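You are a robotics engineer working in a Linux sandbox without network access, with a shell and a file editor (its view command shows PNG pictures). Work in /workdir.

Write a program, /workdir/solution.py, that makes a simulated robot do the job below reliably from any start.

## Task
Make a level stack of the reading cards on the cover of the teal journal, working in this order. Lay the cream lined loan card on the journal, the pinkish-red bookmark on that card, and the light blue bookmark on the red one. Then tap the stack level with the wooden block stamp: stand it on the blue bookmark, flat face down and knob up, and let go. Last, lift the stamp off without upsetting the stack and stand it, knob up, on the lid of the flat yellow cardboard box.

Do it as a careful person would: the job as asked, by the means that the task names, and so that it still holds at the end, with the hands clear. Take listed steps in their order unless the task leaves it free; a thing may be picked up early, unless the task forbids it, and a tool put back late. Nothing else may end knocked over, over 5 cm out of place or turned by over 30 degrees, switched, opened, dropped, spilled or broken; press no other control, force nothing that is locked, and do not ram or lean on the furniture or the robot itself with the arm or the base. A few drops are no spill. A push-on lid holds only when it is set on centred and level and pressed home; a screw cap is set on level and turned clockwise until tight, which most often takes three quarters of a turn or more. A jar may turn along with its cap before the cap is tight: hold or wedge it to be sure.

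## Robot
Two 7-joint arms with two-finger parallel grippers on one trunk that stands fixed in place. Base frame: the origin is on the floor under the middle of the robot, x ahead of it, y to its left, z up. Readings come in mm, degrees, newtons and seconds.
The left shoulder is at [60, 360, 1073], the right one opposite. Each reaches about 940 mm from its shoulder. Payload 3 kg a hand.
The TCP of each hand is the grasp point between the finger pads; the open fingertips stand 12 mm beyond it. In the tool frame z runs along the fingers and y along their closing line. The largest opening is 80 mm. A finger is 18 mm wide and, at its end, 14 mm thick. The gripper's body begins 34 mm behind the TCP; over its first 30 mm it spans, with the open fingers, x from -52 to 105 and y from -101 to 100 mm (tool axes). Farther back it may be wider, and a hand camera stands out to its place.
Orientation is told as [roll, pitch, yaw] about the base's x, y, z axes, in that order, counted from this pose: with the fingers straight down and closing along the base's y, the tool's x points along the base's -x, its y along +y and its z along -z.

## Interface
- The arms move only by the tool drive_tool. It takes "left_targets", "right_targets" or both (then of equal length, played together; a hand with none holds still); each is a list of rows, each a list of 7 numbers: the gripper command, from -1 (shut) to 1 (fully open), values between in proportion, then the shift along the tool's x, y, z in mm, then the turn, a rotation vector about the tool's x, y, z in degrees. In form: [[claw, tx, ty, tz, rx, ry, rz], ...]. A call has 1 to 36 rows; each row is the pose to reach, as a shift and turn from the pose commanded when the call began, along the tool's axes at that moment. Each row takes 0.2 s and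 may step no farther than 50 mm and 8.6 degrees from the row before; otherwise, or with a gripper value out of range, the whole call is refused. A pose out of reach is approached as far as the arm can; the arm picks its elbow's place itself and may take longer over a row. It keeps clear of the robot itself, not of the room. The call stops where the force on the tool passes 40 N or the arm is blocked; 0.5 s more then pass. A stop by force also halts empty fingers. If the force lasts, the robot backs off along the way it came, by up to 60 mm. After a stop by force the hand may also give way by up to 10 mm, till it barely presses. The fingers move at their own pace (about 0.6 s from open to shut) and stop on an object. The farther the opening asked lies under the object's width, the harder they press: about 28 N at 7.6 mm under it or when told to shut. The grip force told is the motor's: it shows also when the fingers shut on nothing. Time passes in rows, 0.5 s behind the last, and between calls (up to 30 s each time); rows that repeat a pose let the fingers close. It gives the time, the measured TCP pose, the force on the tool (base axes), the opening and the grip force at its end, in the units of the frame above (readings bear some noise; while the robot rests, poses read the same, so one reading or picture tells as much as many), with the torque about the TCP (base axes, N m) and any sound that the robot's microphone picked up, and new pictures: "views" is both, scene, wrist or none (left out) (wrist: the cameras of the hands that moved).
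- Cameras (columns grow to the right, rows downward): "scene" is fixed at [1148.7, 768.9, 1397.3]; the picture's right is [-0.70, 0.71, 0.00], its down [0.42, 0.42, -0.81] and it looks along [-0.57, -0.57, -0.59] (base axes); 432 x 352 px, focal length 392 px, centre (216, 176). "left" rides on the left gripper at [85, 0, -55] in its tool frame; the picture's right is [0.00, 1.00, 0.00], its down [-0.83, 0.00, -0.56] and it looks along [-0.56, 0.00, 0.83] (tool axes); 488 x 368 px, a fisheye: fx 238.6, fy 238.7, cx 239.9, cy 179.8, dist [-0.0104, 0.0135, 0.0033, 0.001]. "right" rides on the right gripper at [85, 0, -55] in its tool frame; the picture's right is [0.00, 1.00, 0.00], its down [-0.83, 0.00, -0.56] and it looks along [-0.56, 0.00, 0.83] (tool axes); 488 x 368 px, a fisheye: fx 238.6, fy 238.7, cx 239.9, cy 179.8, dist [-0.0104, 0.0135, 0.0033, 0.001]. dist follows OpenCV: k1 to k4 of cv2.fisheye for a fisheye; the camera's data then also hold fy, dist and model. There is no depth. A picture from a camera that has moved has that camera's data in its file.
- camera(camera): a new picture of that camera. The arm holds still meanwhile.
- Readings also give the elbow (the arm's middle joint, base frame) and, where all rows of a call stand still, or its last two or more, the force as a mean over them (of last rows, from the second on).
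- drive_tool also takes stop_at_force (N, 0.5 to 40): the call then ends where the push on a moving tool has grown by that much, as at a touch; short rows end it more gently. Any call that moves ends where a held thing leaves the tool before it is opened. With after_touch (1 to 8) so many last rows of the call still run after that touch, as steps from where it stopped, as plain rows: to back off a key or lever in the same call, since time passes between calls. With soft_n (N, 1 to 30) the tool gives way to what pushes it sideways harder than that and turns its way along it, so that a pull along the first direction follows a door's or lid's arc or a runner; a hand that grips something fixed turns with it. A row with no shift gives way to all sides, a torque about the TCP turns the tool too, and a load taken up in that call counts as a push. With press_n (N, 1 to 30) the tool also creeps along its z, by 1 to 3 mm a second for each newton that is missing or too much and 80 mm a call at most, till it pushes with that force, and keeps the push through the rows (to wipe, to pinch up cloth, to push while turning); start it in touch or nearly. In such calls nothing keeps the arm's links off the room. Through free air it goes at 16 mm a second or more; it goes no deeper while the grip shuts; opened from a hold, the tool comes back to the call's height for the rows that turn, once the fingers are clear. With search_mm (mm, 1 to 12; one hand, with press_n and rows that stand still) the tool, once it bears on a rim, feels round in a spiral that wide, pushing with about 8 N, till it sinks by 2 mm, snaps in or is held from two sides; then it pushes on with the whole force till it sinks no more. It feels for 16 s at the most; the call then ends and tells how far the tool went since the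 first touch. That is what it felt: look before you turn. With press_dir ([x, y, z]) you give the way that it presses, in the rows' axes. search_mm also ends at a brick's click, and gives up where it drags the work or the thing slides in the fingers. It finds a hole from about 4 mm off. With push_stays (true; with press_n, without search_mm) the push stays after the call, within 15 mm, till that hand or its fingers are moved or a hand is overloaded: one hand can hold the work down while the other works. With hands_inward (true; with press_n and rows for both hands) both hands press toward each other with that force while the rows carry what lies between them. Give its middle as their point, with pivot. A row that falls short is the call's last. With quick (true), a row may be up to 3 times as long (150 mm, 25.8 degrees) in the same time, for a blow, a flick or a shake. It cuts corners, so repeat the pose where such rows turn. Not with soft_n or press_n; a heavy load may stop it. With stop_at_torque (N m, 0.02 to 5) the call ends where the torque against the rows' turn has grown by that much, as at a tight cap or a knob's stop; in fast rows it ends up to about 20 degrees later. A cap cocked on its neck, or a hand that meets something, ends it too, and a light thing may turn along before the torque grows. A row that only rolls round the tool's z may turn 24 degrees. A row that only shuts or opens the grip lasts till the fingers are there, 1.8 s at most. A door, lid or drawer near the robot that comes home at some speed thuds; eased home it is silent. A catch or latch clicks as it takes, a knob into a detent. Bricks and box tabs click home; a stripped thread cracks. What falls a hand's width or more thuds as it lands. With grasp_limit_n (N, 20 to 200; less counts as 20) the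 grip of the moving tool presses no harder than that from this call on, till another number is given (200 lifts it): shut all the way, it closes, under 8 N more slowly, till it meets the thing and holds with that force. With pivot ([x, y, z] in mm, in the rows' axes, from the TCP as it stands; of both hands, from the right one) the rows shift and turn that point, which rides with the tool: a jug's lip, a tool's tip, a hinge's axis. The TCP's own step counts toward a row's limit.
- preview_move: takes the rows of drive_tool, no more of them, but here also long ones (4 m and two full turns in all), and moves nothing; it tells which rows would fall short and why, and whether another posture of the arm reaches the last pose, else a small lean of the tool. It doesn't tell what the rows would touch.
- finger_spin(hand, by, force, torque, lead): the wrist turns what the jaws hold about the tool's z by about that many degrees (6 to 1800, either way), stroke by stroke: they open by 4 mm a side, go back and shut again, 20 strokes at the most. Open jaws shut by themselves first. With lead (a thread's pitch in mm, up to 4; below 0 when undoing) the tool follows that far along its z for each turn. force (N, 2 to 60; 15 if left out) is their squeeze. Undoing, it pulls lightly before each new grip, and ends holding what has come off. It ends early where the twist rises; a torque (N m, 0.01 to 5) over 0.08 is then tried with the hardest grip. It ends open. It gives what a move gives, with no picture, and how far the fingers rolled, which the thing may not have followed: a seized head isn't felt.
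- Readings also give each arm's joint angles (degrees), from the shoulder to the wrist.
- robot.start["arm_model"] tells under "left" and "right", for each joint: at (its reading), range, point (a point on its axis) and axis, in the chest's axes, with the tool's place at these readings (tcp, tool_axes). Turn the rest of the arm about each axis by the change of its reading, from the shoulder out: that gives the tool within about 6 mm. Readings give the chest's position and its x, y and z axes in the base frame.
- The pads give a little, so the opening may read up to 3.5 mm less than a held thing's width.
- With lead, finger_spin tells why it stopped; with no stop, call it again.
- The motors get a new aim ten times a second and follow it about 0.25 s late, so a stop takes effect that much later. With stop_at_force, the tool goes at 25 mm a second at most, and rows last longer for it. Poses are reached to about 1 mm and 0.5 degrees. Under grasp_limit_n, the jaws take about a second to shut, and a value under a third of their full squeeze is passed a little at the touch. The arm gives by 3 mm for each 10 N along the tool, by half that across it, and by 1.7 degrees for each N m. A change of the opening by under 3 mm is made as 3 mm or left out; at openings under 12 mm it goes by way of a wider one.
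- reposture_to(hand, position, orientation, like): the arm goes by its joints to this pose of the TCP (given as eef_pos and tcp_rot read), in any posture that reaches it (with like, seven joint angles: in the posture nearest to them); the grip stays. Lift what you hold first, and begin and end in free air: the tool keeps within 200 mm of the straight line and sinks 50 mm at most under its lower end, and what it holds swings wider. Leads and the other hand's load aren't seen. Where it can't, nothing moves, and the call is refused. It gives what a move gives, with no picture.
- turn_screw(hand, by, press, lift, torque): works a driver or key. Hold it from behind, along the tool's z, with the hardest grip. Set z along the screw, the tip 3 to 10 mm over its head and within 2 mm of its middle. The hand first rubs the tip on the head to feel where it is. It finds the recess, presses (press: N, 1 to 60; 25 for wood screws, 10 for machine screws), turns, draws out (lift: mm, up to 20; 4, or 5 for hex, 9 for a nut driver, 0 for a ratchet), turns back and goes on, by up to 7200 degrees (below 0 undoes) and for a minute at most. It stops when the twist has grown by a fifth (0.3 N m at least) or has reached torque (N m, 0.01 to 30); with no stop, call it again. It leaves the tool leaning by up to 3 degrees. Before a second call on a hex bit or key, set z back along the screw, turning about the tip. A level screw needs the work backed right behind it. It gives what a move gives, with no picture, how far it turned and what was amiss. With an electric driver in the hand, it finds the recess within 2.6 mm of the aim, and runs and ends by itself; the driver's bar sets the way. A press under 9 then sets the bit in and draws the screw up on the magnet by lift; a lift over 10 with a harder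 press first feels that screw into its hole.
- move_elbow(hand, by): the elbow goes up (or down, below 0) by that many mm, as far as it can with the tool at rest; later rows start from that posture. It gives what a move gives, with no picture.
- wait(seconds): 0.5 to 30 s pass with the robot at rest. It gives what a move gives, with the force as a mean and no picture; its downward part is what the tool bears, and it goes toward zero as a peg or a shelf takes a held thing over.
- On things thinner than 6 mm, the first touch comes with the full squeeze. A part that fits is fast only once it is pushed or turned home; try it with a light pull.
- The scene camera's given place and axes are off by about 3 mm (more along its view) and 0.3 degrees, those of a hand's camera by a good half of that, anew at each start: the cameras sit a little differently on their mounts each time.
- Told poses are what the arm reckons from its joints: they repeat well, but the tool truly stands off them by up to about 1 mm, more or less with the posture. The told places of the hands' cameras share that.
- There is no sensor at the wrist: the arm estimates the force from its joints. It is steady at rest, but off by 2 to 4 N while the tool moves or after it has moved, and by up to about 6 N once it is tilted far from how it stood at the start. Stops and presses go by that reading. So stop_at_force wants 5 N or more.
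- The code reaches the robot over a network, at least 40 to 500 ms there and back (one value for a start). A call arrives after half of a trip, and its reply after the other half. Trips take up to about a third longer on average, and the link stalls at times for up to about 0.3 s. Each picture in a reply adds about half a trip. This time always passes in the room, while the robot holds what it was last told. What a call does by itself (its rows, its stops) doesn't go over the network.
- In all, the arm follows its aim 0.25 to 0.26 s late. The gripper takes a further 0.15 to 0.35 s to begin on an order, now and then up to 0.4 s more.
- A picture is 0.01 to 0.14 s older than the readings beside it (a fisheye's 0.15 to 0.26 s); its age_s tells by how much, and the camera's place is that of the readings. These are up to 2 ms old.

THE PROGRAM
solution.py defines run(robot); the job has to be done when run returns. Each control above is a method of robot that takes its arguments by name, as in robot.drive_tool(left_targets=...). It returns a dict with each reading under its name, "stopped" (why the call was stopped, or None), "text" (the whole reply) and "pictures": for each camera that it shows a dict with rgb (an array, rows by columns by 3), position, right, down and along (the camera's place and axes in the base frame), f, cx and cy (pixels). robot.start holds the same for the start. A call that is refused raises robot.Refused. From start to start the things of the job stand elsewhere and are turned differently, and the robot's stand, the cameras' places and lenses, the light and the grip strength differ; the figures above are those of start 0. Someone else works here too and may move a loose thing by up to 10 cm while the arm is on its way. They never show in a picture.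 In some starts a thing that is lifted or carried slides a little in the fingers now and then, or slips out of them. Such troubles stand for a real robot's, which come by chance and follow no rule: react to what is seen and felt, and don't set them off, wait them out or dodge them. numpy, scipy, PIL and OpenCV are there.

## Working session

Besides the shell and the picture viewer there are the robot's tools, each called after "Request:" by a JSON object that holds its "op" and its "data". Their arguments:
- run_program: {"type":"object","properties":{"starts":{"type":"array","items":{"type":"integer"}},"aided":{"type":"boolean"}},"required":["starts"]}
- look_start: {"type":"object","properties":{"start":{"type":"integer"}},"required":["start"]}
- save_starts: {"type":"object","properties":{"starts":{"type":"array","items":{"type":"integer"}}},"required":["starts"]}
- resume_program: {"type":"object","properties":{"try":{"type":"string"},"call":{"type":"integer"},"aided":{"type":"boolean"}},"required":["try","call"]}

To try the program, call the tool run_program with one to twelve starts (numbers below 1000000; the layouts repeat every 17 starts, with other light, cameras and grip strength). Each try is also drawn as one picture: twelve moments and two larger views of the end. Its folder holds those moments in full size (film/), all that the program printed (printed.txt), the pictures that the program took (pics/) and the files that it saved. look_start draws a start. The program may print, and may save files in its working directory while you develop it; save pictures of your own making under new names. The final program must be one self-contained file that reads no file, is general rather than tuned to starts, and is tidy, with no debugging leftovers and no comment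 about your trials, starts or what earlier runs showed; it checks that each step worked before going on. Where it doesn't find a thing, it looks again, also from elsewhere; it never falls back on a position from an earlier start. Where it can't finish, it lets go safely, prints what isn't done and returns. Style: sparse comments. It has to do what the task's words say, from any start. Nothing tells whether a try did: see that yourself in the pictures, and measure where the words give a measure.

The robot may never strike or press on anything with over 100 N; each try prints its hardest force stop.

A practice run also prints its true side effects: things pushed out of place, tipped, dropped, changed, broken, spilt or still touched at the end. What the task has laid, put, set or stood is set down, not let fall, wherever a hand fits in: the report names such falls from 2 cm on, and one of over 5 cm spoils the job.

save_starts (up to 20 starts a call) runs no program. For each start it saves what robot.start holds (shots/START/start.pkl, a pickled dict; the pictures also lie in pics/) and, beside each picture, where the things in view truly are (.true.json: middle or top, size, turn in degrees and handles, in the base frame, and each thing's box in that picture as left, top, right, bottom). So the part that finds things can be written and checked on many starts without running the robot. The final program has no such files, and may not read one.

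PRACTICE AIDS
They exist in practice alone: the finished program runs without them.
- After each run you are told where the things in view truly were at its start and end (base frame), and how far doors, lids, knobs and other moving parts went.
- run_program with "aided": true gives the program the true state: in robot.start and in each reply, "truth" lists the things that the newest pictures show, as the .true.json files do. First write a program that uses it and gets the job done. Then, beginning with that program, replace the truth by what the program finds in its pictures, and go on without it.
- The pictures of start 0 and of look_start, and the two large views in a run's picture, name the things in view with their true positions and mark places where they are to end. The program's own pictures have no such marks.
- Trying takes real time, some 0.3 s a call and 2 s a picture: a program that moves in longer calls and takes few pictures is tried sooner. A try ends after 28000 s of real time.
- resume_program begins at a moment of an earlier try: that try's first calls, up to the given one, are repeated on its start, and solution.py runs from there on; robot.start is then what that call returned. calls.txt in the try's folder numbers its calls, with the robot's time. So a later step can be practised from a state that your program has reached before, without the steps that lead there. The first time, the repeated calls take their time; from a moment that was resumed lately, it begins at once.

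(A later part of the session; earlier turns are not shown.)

```bash
cd /workdir && cat src/b_vision.py
```

```text
# ---------------------------------------------------------------- seeing

def likeness(name, tint):
    """How much a colour is that of the named thing. Colours are log ratios against the desk's wood."""
    light, rg, gb = np.moveaxis(tint, -1, 0)
    if name == 'desk':
        return ramp(abs(rg), .09, .05) * ramp(gb, -.15, -.10) * ramp(gb, .19, .13) * ramp(light, -.9, -.7)
    if name == 'bare':
        return likeness('desk', tint) * ramp(light, -.42, -.28)
    if name == 'stamp':
        return ramp(rg, -.08, -.04) * ramp(rg, .24, .17) * ramp(gb, -.16, -.09) * ramp(gb, .8, .62)
    if name == 'card':
        return (ramp(rg + gb, -.14, -.23) * ramp(rg + gb, -.58, -.46) * ramp(rg, -.04, -.08)
                * ramp(gb, -.04, -.10) * ramp(light, -.25, -.05))
    if name == 'red':
        return ramp(rg - gb, .15, .35) * ramp(rg, 0, .08) * ramp(gb, -.05, -.15)
    if name == 'blue':
        return ramp(rg + gb, -.42, -.56) * ramp(rg - gb, -.2, -.08) * ramp(rg, -.1, -.18) * ramp(light, -.75, -.5)
    if name == 'box':
        return likeness('yellow', tint) * ramp(light, -.75, -.55) * ramp(gb, .95, .7)
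    if name == 'glare':
        return ramp(rg, -.04, -.08) * ramp(rg, -.3, -.2) * ramp(light, -.25, -.05)
    if name == 'yellow':
        return ramp(gb - rg, .05, .15) * ramp(gb - 4.5 * rg, .2, .33) * ramp(rg, -.3, -.2) * ramp(light, -1.6, -1.3)
    return ramp(rg, -.22, -.36) * ramp(gb - rg, .03, .15) * ramp(light, .1, -.1)


def read_pixels(image, pixels):
    flat = pixels.reshape(-1, 2).clip(-9, 9999).astype(np.float32)
    padded = np.pad(flat, ((0, -len(flat) % 1024), (0, 0))).reshape(-1, 1024, 2)
    values = cv2.remap(image, padded, None, cv2.INTER_LINEAR).reshape(-1, image.shape[2])
    return values[:len(flat)].reshape(*pixels.shape[:-1], -1)


class View:
    """One picture, with the hand that carries the camera and its load masked out."""

    def __init__(self, picture, tool=None, load=None):
        self.picture = picture
        self.eye = np.asarray(picture['position'], float)
        self.axes = np.array([picture['right'], picture['down'], picture['along']], float)
        log = np.log(cv2.GaussianBlur(np.asarray(picture['rgb'], np.float32), (0, 0), 0.6) + 8)
        self.tint = np.dstack([log.mean(2), log[..., 0] - log[..., 1], log[..., 1] - log[..., 2],
                               self.free_pixels(log.shape[:2], tool, load)]).astype(np.float32)
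        tint, seen = self.sample(ground(540, 860, -700, 700, 760, 6))
        wood = seen & (abs(tint[..., 1] - .15) < .11) & (abs(tint[..., 2] - .25) < .19)
        self.tint[..., :3] -= np.median(tint[wood], 0) if wood.sum() > 40 else (5.1, .15, .25)

    def free_pixels(self, shape, tool, load):
        free = np.ones(shape, np.uint8)
        if tool is None:
            return free
        rows, cols = np.indices(shape)
        free[np.hypot(cols - self.picture['cx'], rows - self.picture['cy']) > 1.05 * self.picture['f']] = 0
        free[rows > self.picture['cy'] + 0.5 * self.picture['f']] = 0
        at, frame, gap = tool
        parts = [at + corners((-12, 12), side * (gap / 2 + np.array(y)), z) @ frame.T
                 for side in (-1, 1) for y, z in (((-1, 16), (-16, 14)), ((0, 30), (-40, -6)))]
        for part in parts + ([] if load is None else [load]):
            free *= self.outside(part)
        return cv2.erode(free, np.ones((3, 3), np.uint8))

    def outside(self, points):
        hull = cv2.convexHull(self.pixels(points).clip(-2000, 2000).astype(np.int32))
        return cv2.fillConvexPoly(np.ones(np.shape(self.picture['rgb'])[:2], np.uint8), hull, 0)

    def without(self, points):
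        view = deepcopy(self)
        view.tint[..., 3] *= self.outside(points)
        return view

    def pixels(self, points):
        camera = self.picture
        local = (points - self.eye) @ self.axes.T
        if camera.get('model') == 'fisheye':
            radius = np.maximum(norm(local[..., :2]), 1e-6)
            angle = np.arctan2(radius, local[..., 2])
            scale = angle * np.polyval([*camera['dist'][::-1], 1], angle ** 2) / radius
        else:
            scale = 1 / np.maximum(local[..., 2], 1e-3)
        focal = camera['f'], camera.get('fy', camera['f'])
        return local[..., :2] * scale[..., None] * focal + (camera['cx'] - .5, camera['cy'] - .5)

    def sample(self, points):
        """The colours seen at these points, and whether they are in view at all."""
        values = read_pixels(self.tint, self.pixels(points))
        return values[..., :3], values[..., 3] > .99

    @cached_property
    def edges(self):
        """Each pixel's edge direction as a doubled angle; its length nears one where it stands out locally."""
        across, down = (cv2.Sobel(self.tint[..., :3], -1, *order) * (1, 1.5, 1.5) for order in ((1, 0), (0, 1)))
        squared = ((down - 1j * across) ** 2).sum(2)
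        field = cv2.GaussianBlur(np.dstack([squared.real, squared.imag]), (0, 0), .8)
        usual = .15 * cv2.GaussianBlur(abs(squared), (0, 0), 3) + np.median(abs(squared))
        return (field / (norm(field) + usual + 1e-9)[..., None]).astype(np.float32)

    def along_edges(self, points, directions):
        """How well edges in the picture run along these directions at these points, from -1 to 1."""
        pixels = self.pixels(points)
        way = ((self.pixels(points + directions) - pixels) @ (1, 1j)) ** 2
        return (read_pixels(self.edges, pixels) @ (1, -1j) * way).real / (abs(way) + 1e-9)

    def passes(self, points, centres):
        """How far the lines of sight to the points (centre, point, 3) pass from the centres."""
        return norm(np.cross((centres - self.eye)[:, None], points - self.eye)) / norm(points - self.eye)

    def weight(self, points):
        return (300 / np.maximum(norm(points - self.eye), 150)) ** 2


def ground(x0, x1, y0, y1, z, step):
    x, y = np.meshgrid(np.arange(x0, x1, step), np.arange(y0, y1, step), indexing='ij')
    return np.dstack([x, y, np.full(x.shape, z)]).astype(float)


def square(middle, reach):
    return np.repeat(middle[:2], 2) + (-reach, reach, -reach, reach)


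def blend(views, points, measure):
    """A measure of colour averaged over the views, nearer ones counting more, and where any view sees."""
    total = weights = 0
    for view in views:
        tint, seen = view.sample(points)
        weight = seen * view.weight(points)
        total, weights = total + weight * measure(tint), weights + weight
    return total / np.maximum(weights, 1e-6), weights > 0


def desk_level(views):
    """The height at which the views agree best on the pattern of the desk's top."""
    def agreement(z):
        points = ground(560, 820, -600, 600, z, 4)
        total = squares = 0
        for view in views:
            tint, seen = view.sample(points)
            fine = (cv2.GaussianBlur(tint, (0, 0), .7) - cv2.GaussianBlur(tint, (0, 0), 2)) * (1, 3, 3)
            fine = np.tanh(fine / .05) * ndimage.binary_erosion(seen, iterations=4)[..., None]
            total, squares = total + fine, squares + fine ** 2
        return (total ** 2).sum() / squares.sum()
    rough = max(np.arange(680., 841, 8), key=agreement)
    return max(rough + np.arange(-6, 7), key=agreement)


def find_edge(views, level):
    """The desk's front edge as a point on it and the heading that leads in from it, or None."""
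    origin, step, width, front_face = np.array([560., 0, level]), 3, 5, 4
    inward, along = np.arange(-200, 201, step), np.arange(-600, 601, 15)
    best, edge = .25, None
    for angle in np.arange(-16, 16.1, .5):
        points = origin + inward[:, None, None] * unit(angle) + along[None, :, None] * unit(angle + 90)
        wood, seen = blend(views, points, lambda tint: likeness('desk', tint))
        mean = ndimage.uniform_filter1d(wood, width, 0)
        seen = ndimage.minimum_filter1d(seen, width, 0)
        both = seen[width:] & seen[:-width]
        rise = ((mean[width:] - mean[:-width]) * both).sum(1) / np.maximum(both.sum(1), len(along) / 4)
        if rise.max() > best:
            depth = inward[rise.argmax()] + step * width / 2 + front_face
            best, edge = rise.max(), (origin + depth * unit(angle), angle)
    dbg('edge', best, edge)  #DBG
    return edge


def face_likeness(name, tint):
    """The thing's own colour, or less surely one that may lie over it."""
    covers = {'journal': ('card', 'red', 'blue'), 'box': ('glare',)}.get(name, ())
    return np.max([likeness(name, tint)] + [.6 * likeness(cover, tint) for cover in covers], 0)


def outline_likeness(name, tint):
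    if name == 'journal':
        return np.maximum(likeness(name, tint), .6 * (1 - likeness('stamp', tint)))
    return np.maximum(face_likeness(name, tint), likeness('yellow' if name == 'box' else name, tint))


def fit_outline(views, thing, reaches=(10, 7, 6)):
    """Move the thing onto its outline in the views. Also gives the share of the outline that agrees."""
    border, outward = rim(thing.size, 6)
    share, step, width = 0, .5, 5
    for reach in reaches:
        offsets = np.arange(-reach - step * width, reach + step * width + .1, step)
        rows, shifts, weights, visible, slack = [], [], [], [], []
        points, normals = thing.world(border), outward @ thing.axes
        for view in views:
            far_side = ((view.eye - points) * normals).sum(1) < 0
            edge = points + np.where(far_side | (thing.size[2] < 5), thing.size[2], 0)[:, None] * UP
            tint, seen = view.sample(edge[:, None] + normals[:, None] * offsets[:, None])
            mean = ndimage.uniform_filter1d(outline_likeness(thing.name, tint), width, 1)
            drop = (mean[:, :-width] - mean[:, width:])[:, width // 2:-(width // 2)]
            peak = drop.max(1)
            crest = np.maximum(drop - .8 * peak[:, None], 0) + 1e-9
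            places = (offsets[:-width] + step * width / 2)[width // 2:-(width // 2)]
            shifts.append((crest * places).sum(1) / crest.sum(1))
            slack.append(1 + norm(edge - view.eye) / 100 + thing.size[2] / 15)
            visible.append(seen.all(1) * view.weight(edge))
            weights.append(visible[-1] * (peak > .25))
            rows.append(np.column_stack([normals[:, :2], np.cross(points - thing.at, normals)[:, 2] / 50]))
        rows, shifts, weights = np.vstack(rows), np.concatenate(shifts), np.concatenate(weights)
        change = np.zeros(3)
        for scale in (reach, reach / 2, 1.5, 1.5):
            robust = rows.T * weights / (1 + ((shifts - rows @ change) / scale) ** 2) ** 2
            change = np.linalg.solve(robust @ rows + .02 * np.eye(3), robust @ shifts)
        thing = Thing(thing.name, thing.at + (*change[:2], 0), thing.yaw + np.degrees(change[2] / 50))
        agreeing = weights * (abs(shifts - rows @ change) < np.concatenate(slack))
        covered = (np.sum(visible, 0) > 0).mean()
        share = agreeing.sum() / max(np.sum(visible), 1e-6) * ramp(covered, .15, .4)
    return thing, share


def guess_flat(views, name, window, level, expected):
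    """The likeliest places by colour alone, and the expected one, each with a score."""
    length, width, height = SIZE[name]
    step, ring = 3, 9
    half = int(np.hypot(length, width) / 2 / step) + 5
    points = ground(*(window + half * step * np.array([-1, 1, -1, 1])), level + height, step)
    like, seen = blend(views, points, lambda tint: face_likeness(name, tint))
    cells = np.mgrid[-half:half + 1, -half:half + 1].transpose(1, 2, 0) * step

    def mean_under(mask):
        kernel = (mask / mask.sum()).astype(np.float32)
        total, part = (cv2.matchTemplate(a.astype(np.float32), kernel, cv2.TM_CCORR) for a in (like, seen))
        return total / (.75 * part + .25)

    def around(thing, mm, degrees):
        return (abs(wrap(yaws - thing.yaw)) < degrees)[:, None, None] & (norm(places - thing.at) < mm)
    places, yaws, scores = points[half:-half, half:-half] - height * UP, np.arange(0, 180, 6), []
    for yaw in yaws:
        out = np.maximum(abs(cells @ unit(yaw)[:2]) - length / 2, abs(cells @ unit(yaw + 90)[:2]) - width / 2)
        scores.append(mean_under(out < -1) - mean_under((out > 2) & (out < 2 + ring)))
    scores = np.array(scores)
    if expected:
        yield scores[around(expected, 6, 6)].max(initial=0) + .12, expected
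    for _ in range(3):
        turn, row, column = np.unravel_index(scores.argmax(), scores.shape)
        guess = Thing(name, places[row, column], yaws[turn])
        yield scores.max(), guess
        scores[around(guess, length / 2, 45)] = 0


def match_flat(views, name, window, level, expected):
    best, match = .53, None
    for score, guess in guess_flat(views, name, window, level, expected):
        if score > .42:
            thing, share = fit_outline(views, guess)
            dbg('flat', name, round(float(score), 2), round(float(share), 2), thing.at.round(1), round(thing.yaw, 1))  #DBG
            if np.sqrt(score) * share > best:
                best, match = np.sqrt(score) * share, thing
    return match


def find_flat(views, name, window, level, expected=None):
    """The flat thing that lies at this level somewhere in the window (x0, x1, y0, y1), or None.
    Glare may spoil some of the views, so two single ones that agree will also do."""
    thing = match_flat(views, name, window, level, expected)
    if thing or len(views) == 1:
        return thing
    singles = [(view, match_flat([view], name, window, level, expected)) for view in views]
    for (view, one), (other_view, other) in combinations(singles, 2):
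        if one and other and one.agrees(other, 8):
            return fit_outline([view, other_view], one)[0]
    return None


def spine_side(views, journal):
    """The views without the open side of the journal, where the rise of the cover hides a card."""
    halves = [journal.world(corners(np.linspace(-75, 75, 16), side * np.linspace(5, 85, 17), journal.size[2:]))
              for side in (-1, 1)]
    hidden = min(halves, key=lambda half: blend(views, half, lambda tint: likeness('card', tint))[0].mean())
    return [view.without(hidden) for view in views]


def knob_line(name, places, yaws):
    """The middle of the stamp's ball over each place, and the way that the knob points."""
    if name == FALLEN:
        return places + KNOB_RADIUS * UP, unit(yaws)
    return places + KNOB_HEIGHT * UP, np.tile(UP, (len(yaws), 1))


def knob_fit(view, name, places, yaws):
    """Evidence in one view for the stamp's ball and neck at each place, and its weight."""
    ball, axis = knob_line(name, places, yaws)
    ray = (ball - view.eye) / norm(ball - view.eye)[:, None]
    across = np.cross(axis, ray)[:, None]
    across /= norm(across)[..., None] + 1e-9
    angles = np.radians(np.linspace(-140, 140, 17))[:, None]
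    outward = np.sin(angles) * across + np.cos(angles) * np.cross(ray[:, None], across)
    sides, depths = corners((-NECK_RADIUS, NECK_RADIUS), (33, 27, 21, 15)).T[..., None]
    stem = ball[:, None] - depths * axis[:, None]
    neck = stem + sides * across
    agreement = np.hstack([view.along_edges(ball[:, None] + KNOB_RADIUS * outward, np.cross(ray[:, None], outward)),
                           view.along_edges(neck, axis[:, None])])
    used = np.hstack([np.ones(outward.shape[:2]), view.passes(neck, ball) > KNOB_RADIUS])
    tint, seen = view.sample(np.concatenate([ball[:, None] + .7 * KNOB_RADIUS * outward[:, ::2], stem[:, :3]], 1))
    fit = np.average(agreement, 1, used) - .5 * (1 - likeness('stamp', tint).mean(1))
    return fit, seen.all(1) * view.weight(ball)


def block_fit(view, name, places, yaws):
    """The same for the edges of the stamp's block."""
    ball, axis = knob_line(name, places, yaws)
    size = np.array(SIZE[name], float)
    size[0 if name == FALLEN else 2] = BLOCK_HEIGHT
    edge, outward = rim(size, 6)
    axes = np.stack([unit(yaws), unit(yaws + 90), np.tile(UP, (len(yaws), 1))], 1)
    middle = (places + (FALLEN_BLOCK - FALLEN_KNOB) * axis * (1, 1, 0))[:, None]
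    feet, normals = middle + edge @ axes, outward @ axes
    facing = ((view.eye - feet) * normals).sum(2) > .25 * norm(view.eye - feet)
    points = np.concatenate([feet + size[2] * UP, feet + UP], 1)
    agreement = view.along_edges(points, np.tile(np.cross(UP, normals), (1, 2, 1)))
    used = np.hstack([np.ones_like(facing), facing])
    for depth, radius in ((0, KNOB_RADIUS), (18, NECK_RADIUS), (29, NECK_RADIUS)):
        used &= view.passes(points, ball - depth * axis) > radius + 1
    tint, seen = view.sample(middle + (.7 * edge[::2]) @ axes + size[2] * UP)
    fit = (agreement * used).sum(1) / (used.sum(1) + 1) - .5 * (1 - likeness('stamp', tint).mean(1))
    return fit, (seen.mean(1) > .6) * view.weight(places)


def find_stamp(views, name, places):
    """The stamp, standing or fallen as the name says, with its ball over one of these places, or None."""
    def over_views(fit, tries):
        total, weights = np.zeros((2, len(tries)))
        for view in views:
            near = view.sample(tries[:, :3])[1] & (view.weight(tries[:, :3]) > .3)
            if near.any():
                value, weight = fit(view, name, tries[near, :3], tries[near, 3])
                total[near] += value * weight
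                weights[near] += weight
        return total / (weights + .15)

    def best_of(tries, count, fits=(knob_fit, block_fit)):
        scores = np.mean([over_views(fit, tries) for fit in fits], 0)
        return tries[np.argsort(-scores)[:count]], scores.max()
    for height in (KNOB_RADIUS,) if name == FALLEN else (KNOB_HEIGHT, BLOCK_HEIGHT):
        places = places[blend(views, places + height * UP, lambda tint: likeness('stamp', tint))[0] > .5]
        if not len(places):
            return None
    ways, spread = (range(0, 360, 60), 30) if name == FALLEN else ([90], 90)
    tries = np.array([(*at[:3], way + turn) for way in ways
                      for at in best_of(np.insert(places, 3, way, 1), 200, [knob_fit])[0]
                      for turn in range(-spread, spread, 10)])
    for step, count in ((2, 12), (1, 6), (1, 3), (.5, 1)):
        nudges = corners(*[(-step, 0, step)] * 2, (0,), (-2 * step, 0, 2 * step))
        tries = np.unique((best_of(tries, count)[0][:, None] + nudges).reshape(-1, 4), axis=0)
    (best,), score = best_of(tries, 1)
    dbg(name, round(score, 2), best.round(1))  #DBG
    return Thing(name, best[:3] - (name == FALLEN) * FALLEN_KNOB * unit(best[3]), best[3]) if score > .36 else None


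class Clutter:
    """How high the other things on the desk may be: space through which bare desk is seen is empty."""
    WINDOW, STEP, KNOWN, TALL = (420, 1140, -900, 900), 6, 150, 360

    def __init__(self, views, level, edge, things):
        self.level = level
        base = ground(*self.WINDOW, level, self.STEP)
        inside = (base - edge[0]) @ unit(edge[1])
        rises = np.arange(0, self.KNOWN, self.STEP)
        height = np.full(inside.shape, self.TALL)
        height[inside < 10] = 0
        for rise in rises:
            open_cells = height == self.TALL
            points = base[open_cells] + rise * UP
            votes = np.zeros(len(points))
            for view in views:
                tint, seen = view.sample(points)
                hits = view.eye + (points - view.eye) * (view.eye[2] - level) / (view.eye[2] - level - rise)
                bare = likeness('bare', tint)
                for thing in things:
                    if thing.size[2] < 5:
                        bare[thing.distance(hits) < 8] = 1
                votes += seen * bare * ((hits - edge[0]) @ unit(edge[1]) > 0)
            height[open_cells] = np.where(votes > 1.3, rise, self.TALL)
        for thing in things:
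            height[thing.distance(base + UP) < 13] = 0
        self.height = ndimage.grey_opening(height, size=(2, 2))
        rises = np.arange(0, self.TALL + 60, self.STEP)
        from_tall = self.STEP * ndimage.distance_transform_edt(self.height < self.TALL)
        overhang = 40 * ramp(rises, self.KNOWN, self.KNOWN + 100) * (rises < self.TALL)
        solid = (self.height[..., None] > rises) | (from_tall[..., None] < overhang)
        self.field = ((ndimage.distance_transform_edt(~solid) - ndimage.distance_transform_edt(solid) - .5)
                      * self.STEP).astype(np.float32)

    def distance(self, points):
        cells = (points - (self.WINDOW[0], self.WINDOW[2], self.level)) / self.STEP
        return ndimage.map_coordinates(self.field, np.moveaxis(cells, -1, 0), order=1, mode='nearest')
```

```bash
cd /workdir && cat src/d_plan.py
```

```text
# ---------------------------------------------------------------- planning

STACK = ('journal', 'card', 'red', 'blue')
STAMPS = ('stamp', FALLEN)
BOTTOM_UP = ('box', *STACK, *STAMPS)
BASES = {'card': ['journal'], 'red': ['journal'], 'blue': ['journal'], 'stamp': ['journal', 'box'],
         FALLEN: ['journal', 'box']}
HOVER, CARRY, OVERHANG = 70, 20, 40
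OPENING = {'red': 52, 'blue': 52, 'stamp': 60, FALLEN: WIDE}
# Spheres (x, y, z, radius) round the gripper's body, its camera and the wrist, in the tool's axes.
BODY = np.array([(0, y, -54, 22) for y in range(-80, 81, 32)] + [(0, y, -80, 30) for y in range(-72, 73, 36)]
                + [(-36, 0, -52, 20), (-36, 0, -80, 20), (55, 0, -70, 14), (90, 0, -58, 22),
                   (0, 0, -130, 60), (0, 0, -190, 55), (0, 0, -245, 55)], float)


def finger_points(opening):
    return np.array([(x, side * (opening / 2 + y), z) for side in (-1, 1) for x in (-9, 0, 9)
                     for y, z in ((0, TIP), (FINGER, TIP), (FINGER, -5), (25, -22))], float)


def tip_grips(places, height, yaws, pitches):
    """Poses in a thing's axes with the lowest edge of the fingertips at this height, and what each costs."""
    grips = corners(places, (0,), (height,), yaws, pitches, (0,))
    costs = abs(grips[:, 0]) / 20 + abs(grips[:, 4]) / 5
    return shifted(backed(grips, TIP), np.outer(9 * abs(np.sin(np.radians(grips[:, 4]))), UP)), costs


def holding_grips(name):
    if name == FALLEN:
        return tip_grips((FALLEN_BLOCK,), 4, (0, 180), (-25, -12, 0, 12, 25))
    if name != 'stamp':
        return tip_grips((-40, -20, 0, 20, 40), 0, (0, 180), (-15, 0, 15))
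    grips = corners((0,), (0,), (KNOB_HEIGHT,), range(0, 360, 15), (-50, -40, -30, -15, 0, 15, 30, 40, 50), (0,))
    return grips, abs(grips[:, 4]) / 20


def righting_grips(pitch):
    """One hold on the knob, in the axes of the stamp while it lies and once it stands."""
    return backed(np.array([(FALLEN_KNOB, 0, KNOB_RADIUS + 1, 0, pitch, 0), (0, 0, KNOB_HEIGHT, -90, pitch + 90, 0)]), 4)


def card_grip(side, slope, lift):
    """The pose in the card's axes that holds its near end, sloping down to a far end this much lifted."""
    length, angle = SIZE['card'][0], np.radians(slope)
    at = np.array([length / 2, 0, lift]) + (length - TIP) * np.array([-np.cos(angle), 0, np.sin(angle)])
    return np.array([*at, 90 * side, 0, side * (slope - 90)])


def card_keys(side):
    """Key poses in the card's axes: to take it at the desk's edge, to raise it, and to lay it down."""
    grip, steep = card_grip(side, 0, .9), card_grip(side, 45, 0)
    take = [shifted(steep, (-70, 0, 120)), backed(grip, 38), grip]
    lift = [grip, card_grip(side, 16, 3), card_grip(side, 32, 5), card_grip(side, 32, SIZE['journal'][2] + CARRY)]
    lower_tip = tool_points(steep, np.array([[0, side * (WIDE / 2 + FINGER), TIP]]))[0]
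    steep = shifted(steep, (2 - SIZE['card'][0] / 2, 0, 3) - lower_tip)
    lay = [card_grip(side, 32, CARRY), card_grip(side, 32, 1.5), steep, shifted(steep, (-25, 0, 0)),
           shifted(steep, (-35, 0, 70))]
    return np.array(take), np.array(lift), shifted(np.array(lay), (-4, 0, 0))


def drag_paths(thing, goal, grips, count):
    """Poses that drag a flat thing to the goal. It lags in a turn, so they turn further than it has to."""
    turn = wrap(goal.yaw - thing.yaw)
    turn += turn / 5 + np.clip(turn / 2, -4, 4)
    return np.stack([Thing(thing.name, thing.toward(goal, share).at, thing.yaw + share * turn).place(grips)
                     for share in np.linspace(0, 1, count)], -2)


@dataclass
class Plan:
    cost: float
    arm: Arm
    grip: np.ndarray
    goal: Thing
    opening: float


def cheapest(plans):
    return min((plan for plan in plans if np.isfinite(plan.cost)), key=lambda plan: plan.cost, default=None)


class Desk:
    """What is known of the desk and the things on it, and what moves among them cost."""

    def __init__(self, level, edge):
        self.level, (self.edge, self.heading) = level, edge
        self.things, self.clutter, self.mishaps = {}, None, []

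    def map_clutter(self, views):
        self.clutter = Clutter(views, self.level, (self.edge, self.heading), self.things.values())

    def inside(self, points):
        return (points - self.edge) @ unit(self.heading)

    def room(self, points, *skipped):
        return np.min([thing.distance(points) for name, thing in self.things.items() if name not in skipped], 0)

    def beneath(self, thing):
        lower = [self.things[name] for name in BOTTOM_UP[:BOTTOM_UP.index(thing.name)] if name in self.things]
        return [other for other in lower if other.covers(thing.at) and thing.name != 'journal']

    def buried(self, name):
        thing = self.things.get(name)
        return (name in STACK[1:] and thing and thing.at[2] > self.level + 8
                and any(lower is thing for upper in self.things.values() for lower in self.beneath(upper)))

    def recognise(self, name, views, window):
        """Look for the thing in the window and on what it may lie on. What lies on the journal moves with it."""
        def find(window, level):
            on_desk = level < self.level + 8
            if name in STAMPS:
                grid = ground(*window, level, 2 if len(views) < 4 else 3)
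                return find_stamp(views, name, grid[self.clutter.distance(grid + KNOB_HEIGHT * UP) > KNOB_RADIUS])
            partly_hidden = name == 'card' and not on_desk and 'journal' in self.things
            return find_flat(spine_side(views, self.things['journal']) if partly_hidden else views,
                             name, window, level, known)
        known = self.things.get(name)
        if name not in STAMPS and 'stamp' in self.things:
            stamp = self.things['stamp']
            outline = np.vstack([corners((-.5, .5), (-.5, .5), (0, .3)), corners((-.2, .2), (-.4, .4), (1,))])
            views = [view.without(stamp.world(outline * stamp.size)) for view in views]
        places = [(window, self.level)] + [(square(self.things[base].at, 80), self.things[base].top[2])
                                           for base in BASES.get(name, ()) if base in self.things]
        if known and known.at[2] > self.level + 1:
            places.insert(0, (square(known.at, 50), known.at[2]))
        thing = next(filter(None, (find(*place) for place in places)), None)
        if thing is None:
            return False
        for other in STAMPS if name in STAMPS else ():
            self.things.pop(other, None)
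        level = max([self.level] + [other.top[2] for other in self.beneath(thing)])
        if abs(level - thing.at[2]) > 2:
            thing = find(square(thing.at, 50), level) or thing
        thing.at[2] = level
        if known and name == 'stamp' and norm(thing.at - known.at) < 13:
            # A low view tells little about how far off it stands.
            sight = views[-1].eye - thing.top
            thing.at = known.toward(thing, (sight[2] / norm(sight)) ** 2).at
        if known and name != FALLEN:
            thing.yaw = known.yaw + wrap(thing.yaw - known.yaw)
        for rider in self.things.values():
            if name == 'journal' and known and rider.at[2] > known.top[2] - 1 and known.covers(rider.at):
                rider.at, rider.yaw = thing.world(known.local(rider.at)), rider.yaw + thing.yaw - known.yaw
        self.things[name] = thing
        return True

    def rests_on(self, name, support, slack):
        thing, below = self.things[name], self.things[support]
        along, across, rise = abs(below.local(thing.at) - below.size[2] * UP)
        if support == 'box':
            along, across = along / 1.5, across / 2
        askew = 0 if name == 'stamp' else abs(wrap(thing.yaw - below.yaw))
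        return rise < 1 and max(along / 10, across / 6, askew / 6) < slack

    def rate(self, arm, paths, joints, opening, name=None, supports=(), limit=BAD):
        """For each path: its cost, its least room toward unknown things and the joint angles at its end.
        The named thing is left out, and the fingers and their load may touch the supports."""
        joints, strain, pivots = arm.trace(paths, joints)
        tips = tool_points(paths, np.vstack([finger_points(opening), arm.load]))
        forearm = np.linspace(pivots[..., 4, :], pivots[..., 3, :], 4, axis=-2)
        body = np.concatenate([tool_points(paths, BODY[:, :3]), forearm], -2)
        radii = np.append(BODY[:, 3], [68] * 4)
        from_desk = np.maximum(-self.inside(body), body[..., 2] - self.level)
        parked = np.linspace(arm.shoulder, arm.home[:3], 5) * (1, -1, 1)
        from_parked_arm = norm(np.minimum(body[..., None, :] - parked, (np.inf, np.inf, 0))).min(-1) - 80
        room = np.minimum((np.min([self.room(body, name), from_desk, from_parked_arm], 0) - radii).min(-1),
                          self.room(tips, name, *supports).min(-1))
        loose = np.minimum((self.clutter.distance(body) - radii).min(-1), self.clutter.distance(tips).min(-1))
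        hard = strain + penalty(room - 2, 15)
        costs = hard + 3 * np.log1p(penalty(loose, 25, 2))
        return np.where(hard.max(1) < limit, costs.max(1) + costs.mean(1), np.inf), loose.min(1), joints[:, -1]

    def distrust(self, poses):
        """A cost for poses like those in which something went wrong."""
        return sum(6 * np.exp(-(norm(poses[..., :3] - pose[:3]) / 60) ** 2 - (norm(poses[..., 3:] - pose[3:]) / 40) ** 2)
                   for pose in self.mishaps)

    def rate_grips(self, arm, thing, grips, opening):
        poses = arm.unwound(thing.place(grips))
        paths = filled(np.stack([backed(poses, HOVER), poses], 1), 2)
        supports = [other.name for other in self.beneath(thing)]
        costs = self.rate(arm, paths, arm.usual_joints(poses), opening, thing.name, supports)[0]
        return costs + self.distrust(poses) + norm(poses - arm.pose) / 150, poses

    def plan_put(self, arm, grips, costs, goals, inertia=0):
        plans = []
        for goal, extra in goals:
            total, poses = self.rate_grips(arm, goal, grips, OPENING[goal.name])
            total += costs + extra + inertia * ramp(norm(poses - arm.pose), 25, 40)
            plans.append(Plan(total.min(), arm, grips[total.argmin()], goal, OPENING[goal.name]))
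        return cheapest(plans)

    def plan_carry(self, arms, name, goals):
        grips, extra = holding_grips(name)
        plans = []
        for arm in arms:
            costs = extra + self.rate_grips(arm, self.things[name], grips, OPENING[name])[0]
            usable = np.isfinite(costs)
            if usable.any():
                plans.append(self.plan_put(arm, grips[usable], costs[usable], goals))
        return cheapest(filter(None, plans))

    def plan_righting(self, arms, fallen):
        """Take the fallen stamp by its knob and swing it upright, to a goal in the air."""
        plans = []
        supports = [other.name for other in self.beneath(fallen)]
        goals = [Thing('stamp', fallen.world((FALLEN_KNOB, 0, CARRY)), fallen.yaw + 90 + turn)
                 for turn in range(-150, 151, 30)]
        for arm, pitch in product(arms, (-45, -38)):
            grip, upright = righting_grips(pitch)
            pose = fallen.place(grip)
            paths = filled([(backed(pose, HOVER), pose, raised(pose, CARRY), goal.place(upright)) for goal in goals], 4)
            paths += arm.unwound(pose) - pose
            costs = self.rate(arm, paths, arm.usual_joints(paths[:, 0]), OPENING['stamp'], FALLEN, supports)[0]
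            costs += self.distrust(paths[:, 4]) + (norm(paths[:, 0] - arm.pose) + norm(paths[:, -1] - paths[:, 0])) / 150
            plans.append(Plan(costs.min(), arm, grip, goals[costs.argmin()], OPENING['stamp']))
        return cheapest(plans)

    def plan_shove(self, arms, name, goals):
        """Fingertips press on the flat thing and drag it; only wide ones can turn it."""
        thing, plans = self.things[name], []
        supports = [other.name for other in self.beneath(thing)]
        for goal, extra in goals:
            rims = np.array([thing.toward(goal, share).outline(10) + UP / 2 for share in np.linspace(0, 1, 7)])
            for room, scale in ((self.room(rims, name, *supports), BAD), (self.clutter.distance(rims), 4)):
                extra += penalty(room[1:].min() + max(0, 10 - room[0].min()), 20, scale)
            for arm, opening in product(arms if extra < 2 * BAD else (), (WIDE, 20)):
                places, yaws = ((0,), (90, 270)) if opening == WIDE else ((-25, 0, 25), (0, 90, 180, 270))
                grips, costs = tip_grips(places, thing.size[2], yaws, (-35, -20, 0, 20, 35))
                paths = drag_paths(thing, goal, grips, 7)
                paths += arm.unwound(paths[:, :1]) - paths[:, :1]
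                on_desk = self.inside(tool_points(paths, finger_points(opening)[1::4])).min((1, 2)) > 8
                paths = np.concatenate([backed(paths[:, :1], HOVER), paths], 1)
                costs += self.rate(arm, paths, arm.usual_joints(paths[:, 0]), opening, name, supports)[0]
                costs += np.where(on_desk, extra, np.inf) + self.distrust(paths[:, 1])
                costs += norm(paths[:, 0] - arm.pose) / 150 + (opening < WIDE) * abs(wrap(goal.yaw - thing.yaw))
                plans.append(Plan(costs.min(), arm, grips[costs.argmin()], goal, opening))
        return cheapest(plans)

    def plan_lay(self, arm, leads, joints, goals, inertia=0):
        """For each run of lead poses and its first posture: the cost of laying the card after it, and where."""
        places = [Thing('card', goal.at, self.heading + wrap(goal.yaw - self.heading, 360)) for goal, _ in goals]
        lay = card_keys(arm.mirror)[2]
        paths = filled([np.vstack([lead, place.place(lay)]) for lead, place in product(leads, places)], 4)
        costs = self.rate(arm, paths, np.repeat(joints, len(places), 0), WIDE, 'card', ['journal'])[0]
        costs += inertia * (abs(paths[:, -1, 3] - paths[:, 0, 3]) > 15)
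        costs = costs.reshape(len(leads), -1) + [extra for _, extra in goals]
        return costs.min(1), [places[i] for i in costs.argmin(1)]

    def plan_edge_grips(self, arms, cards, goals, count=12):
        """Ways to take the card where it juts over the edge and lay it. Their grip is the posture to come in with."""
        plans = []
        for arm in arms:
            take, lift, _ = card_keys(arm.mirror)
            tries = [(card, extra, (0, 45, elbow, 148, wrist, 100, -90))
                     for card, extra in cards for elbow in (-25, -5, 15) for wrist in (-140, 140)]
            paths = filled([card.place(take[::-1]) for card, _, _ in tries], 5)
            joints = arm.solve(paths[:, 0], np.array([seed for *_, seed in tries], float), 40)[0]
            costs, _, entries = self.rate(arm, paths, joints, 30, 'card')
            costs += self.distrust(paths[:, 0])
            order = np.argsort(costs + [extra for _, extra, _ in tries])
            few = [i for sign in (-1, 1) for i in order[np.isfinite(costs[order]) & (joints[order, 4] * sign > 0)][:count]]
            if few:
                costs[few] += self.plan_lay(arm, [tries[i][0].place(lift) for i in few], joints[few], goals)[0]
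                plans += [Plan(costs[i] + tries[i][1], arm, entries[i], tries[i][0], 30) for i in few]
        return sorted((plan for plan in plans if np.isfinite(plan.cost)), key=lambda plan: plan.cost)

    def jutting(self, at, yaw):
        """The card moved square to the edge until it juts out by OVERHANG."""
        depth = (SIZE['card'][0] / 2 - OVERHANG) * np.cos(np.radians(yaw - self.heading))
        return Thing('card', at + (depth - self.inside(at)) * unit(self.heading), yaw)

    def plan_route(self, arm, goals, limit=1.5 * BAD):
        """Key poses of the best way to one of the goals and its room toward unknown things, or None."""
        start = arm.pose
        detours = product((0, 30, 70, 130, 210), (False, True), ((0, 0), (-70, 0), (-170, 0), (-60, 110), (-60, -110)),
                          (0, .5, 1))
        for options, good in (([(0, False, (0, 0), .5)], 2), (list(detours), np.inf)):
            routes = []
            for goal, (rise, level, aside, turned) in product(goals, options):
                first, last = raised(start, rise), raised(goal, rise)
                if level:
                    first[2] = last[2] = max(first[2], last[2])
                middle = shifted((first + last) / 2, (*aside, 0))
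                middle[3:] = first[3:] + turned * (last[3:] - first[3:])
                routes.append([start, first, middle, last, goal])
            routes = np.array(routes)
            costs, loose, _ = self.rate(arm, filled(routes, 7), arm.joints, arm.opening, arm.held, limit=limit)
            if costs.min() < good:
                costs += norm(np.diff(routes, axis=1)).sum(1) / 200
                if arm.held:
                    over_desk = self.inside(tool_points(routes, arm.load)).mean(2).min(1)
                    costs += routes[..., 2].max(1) / 40 + 4 * ramp(over_desk, 30, 0)
                dbg('route', len(routes), routes[costs.argmin()][1:4, :4].round().tolist(), costs.min().round(1), loose[costs.argmin()].round())  #DBG
                return routes[costs.argmin()][1:], loose[costs.argmin()]
        return None

    def goals_on(self, name, support):
        """Ways for the thing to lie on the middle of the support, each with a cost for lying askew."""
        below = self.things[support]
        turns = range(0, 360, 180 if name in ('red', 'blue') else 30)
        return [(Thing(name, below.top, below.yaw + turn), (support != 'box') * abs(wrap(turn)) / 10) for turn in turns]

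    def free_spots(self, name, arms, near, count=8):
        """Clear places on the desk for the thing, near a point and in easy reach of the arms, each with a cost."""
        thing = self.things[name]
        spots = [Thing(name, self.edge + depth * unit(self.heading) + along * unit(self.heading + 90), yaw)
                 for depth, along in product(range(60, 241, 30), range(-540, 541, 30))
                 for yaw in (thing.yaw, self.heading, self.heading + 90)]
        rims = np.array([spot.outline(20) + UP for spot in spots])
        places = np.array([spot.at for spot in spots])
        room = np.minimum(self.room(rims, name), self.clutter.distance(rims)).min(1)
        costs = (penalty(room, 100 if name == 'stamp' else 50) + penalty(self.inside(rims).min(1), 25)
                 + norm(places - near) / 150 + np.where(room > 15, 0, np.inf))
        for arm in arms:
            costs += penalty(780 - norm((places - arm.shoulder)[:, :2]), 80)
        return [(Thing(name, spots[i].at, spots[i].yaw + turn), costs[i]) for i in np.argsort(costs)[:count]
                if np.isfinite(costs[i]) for turn in (0, 180)]
```

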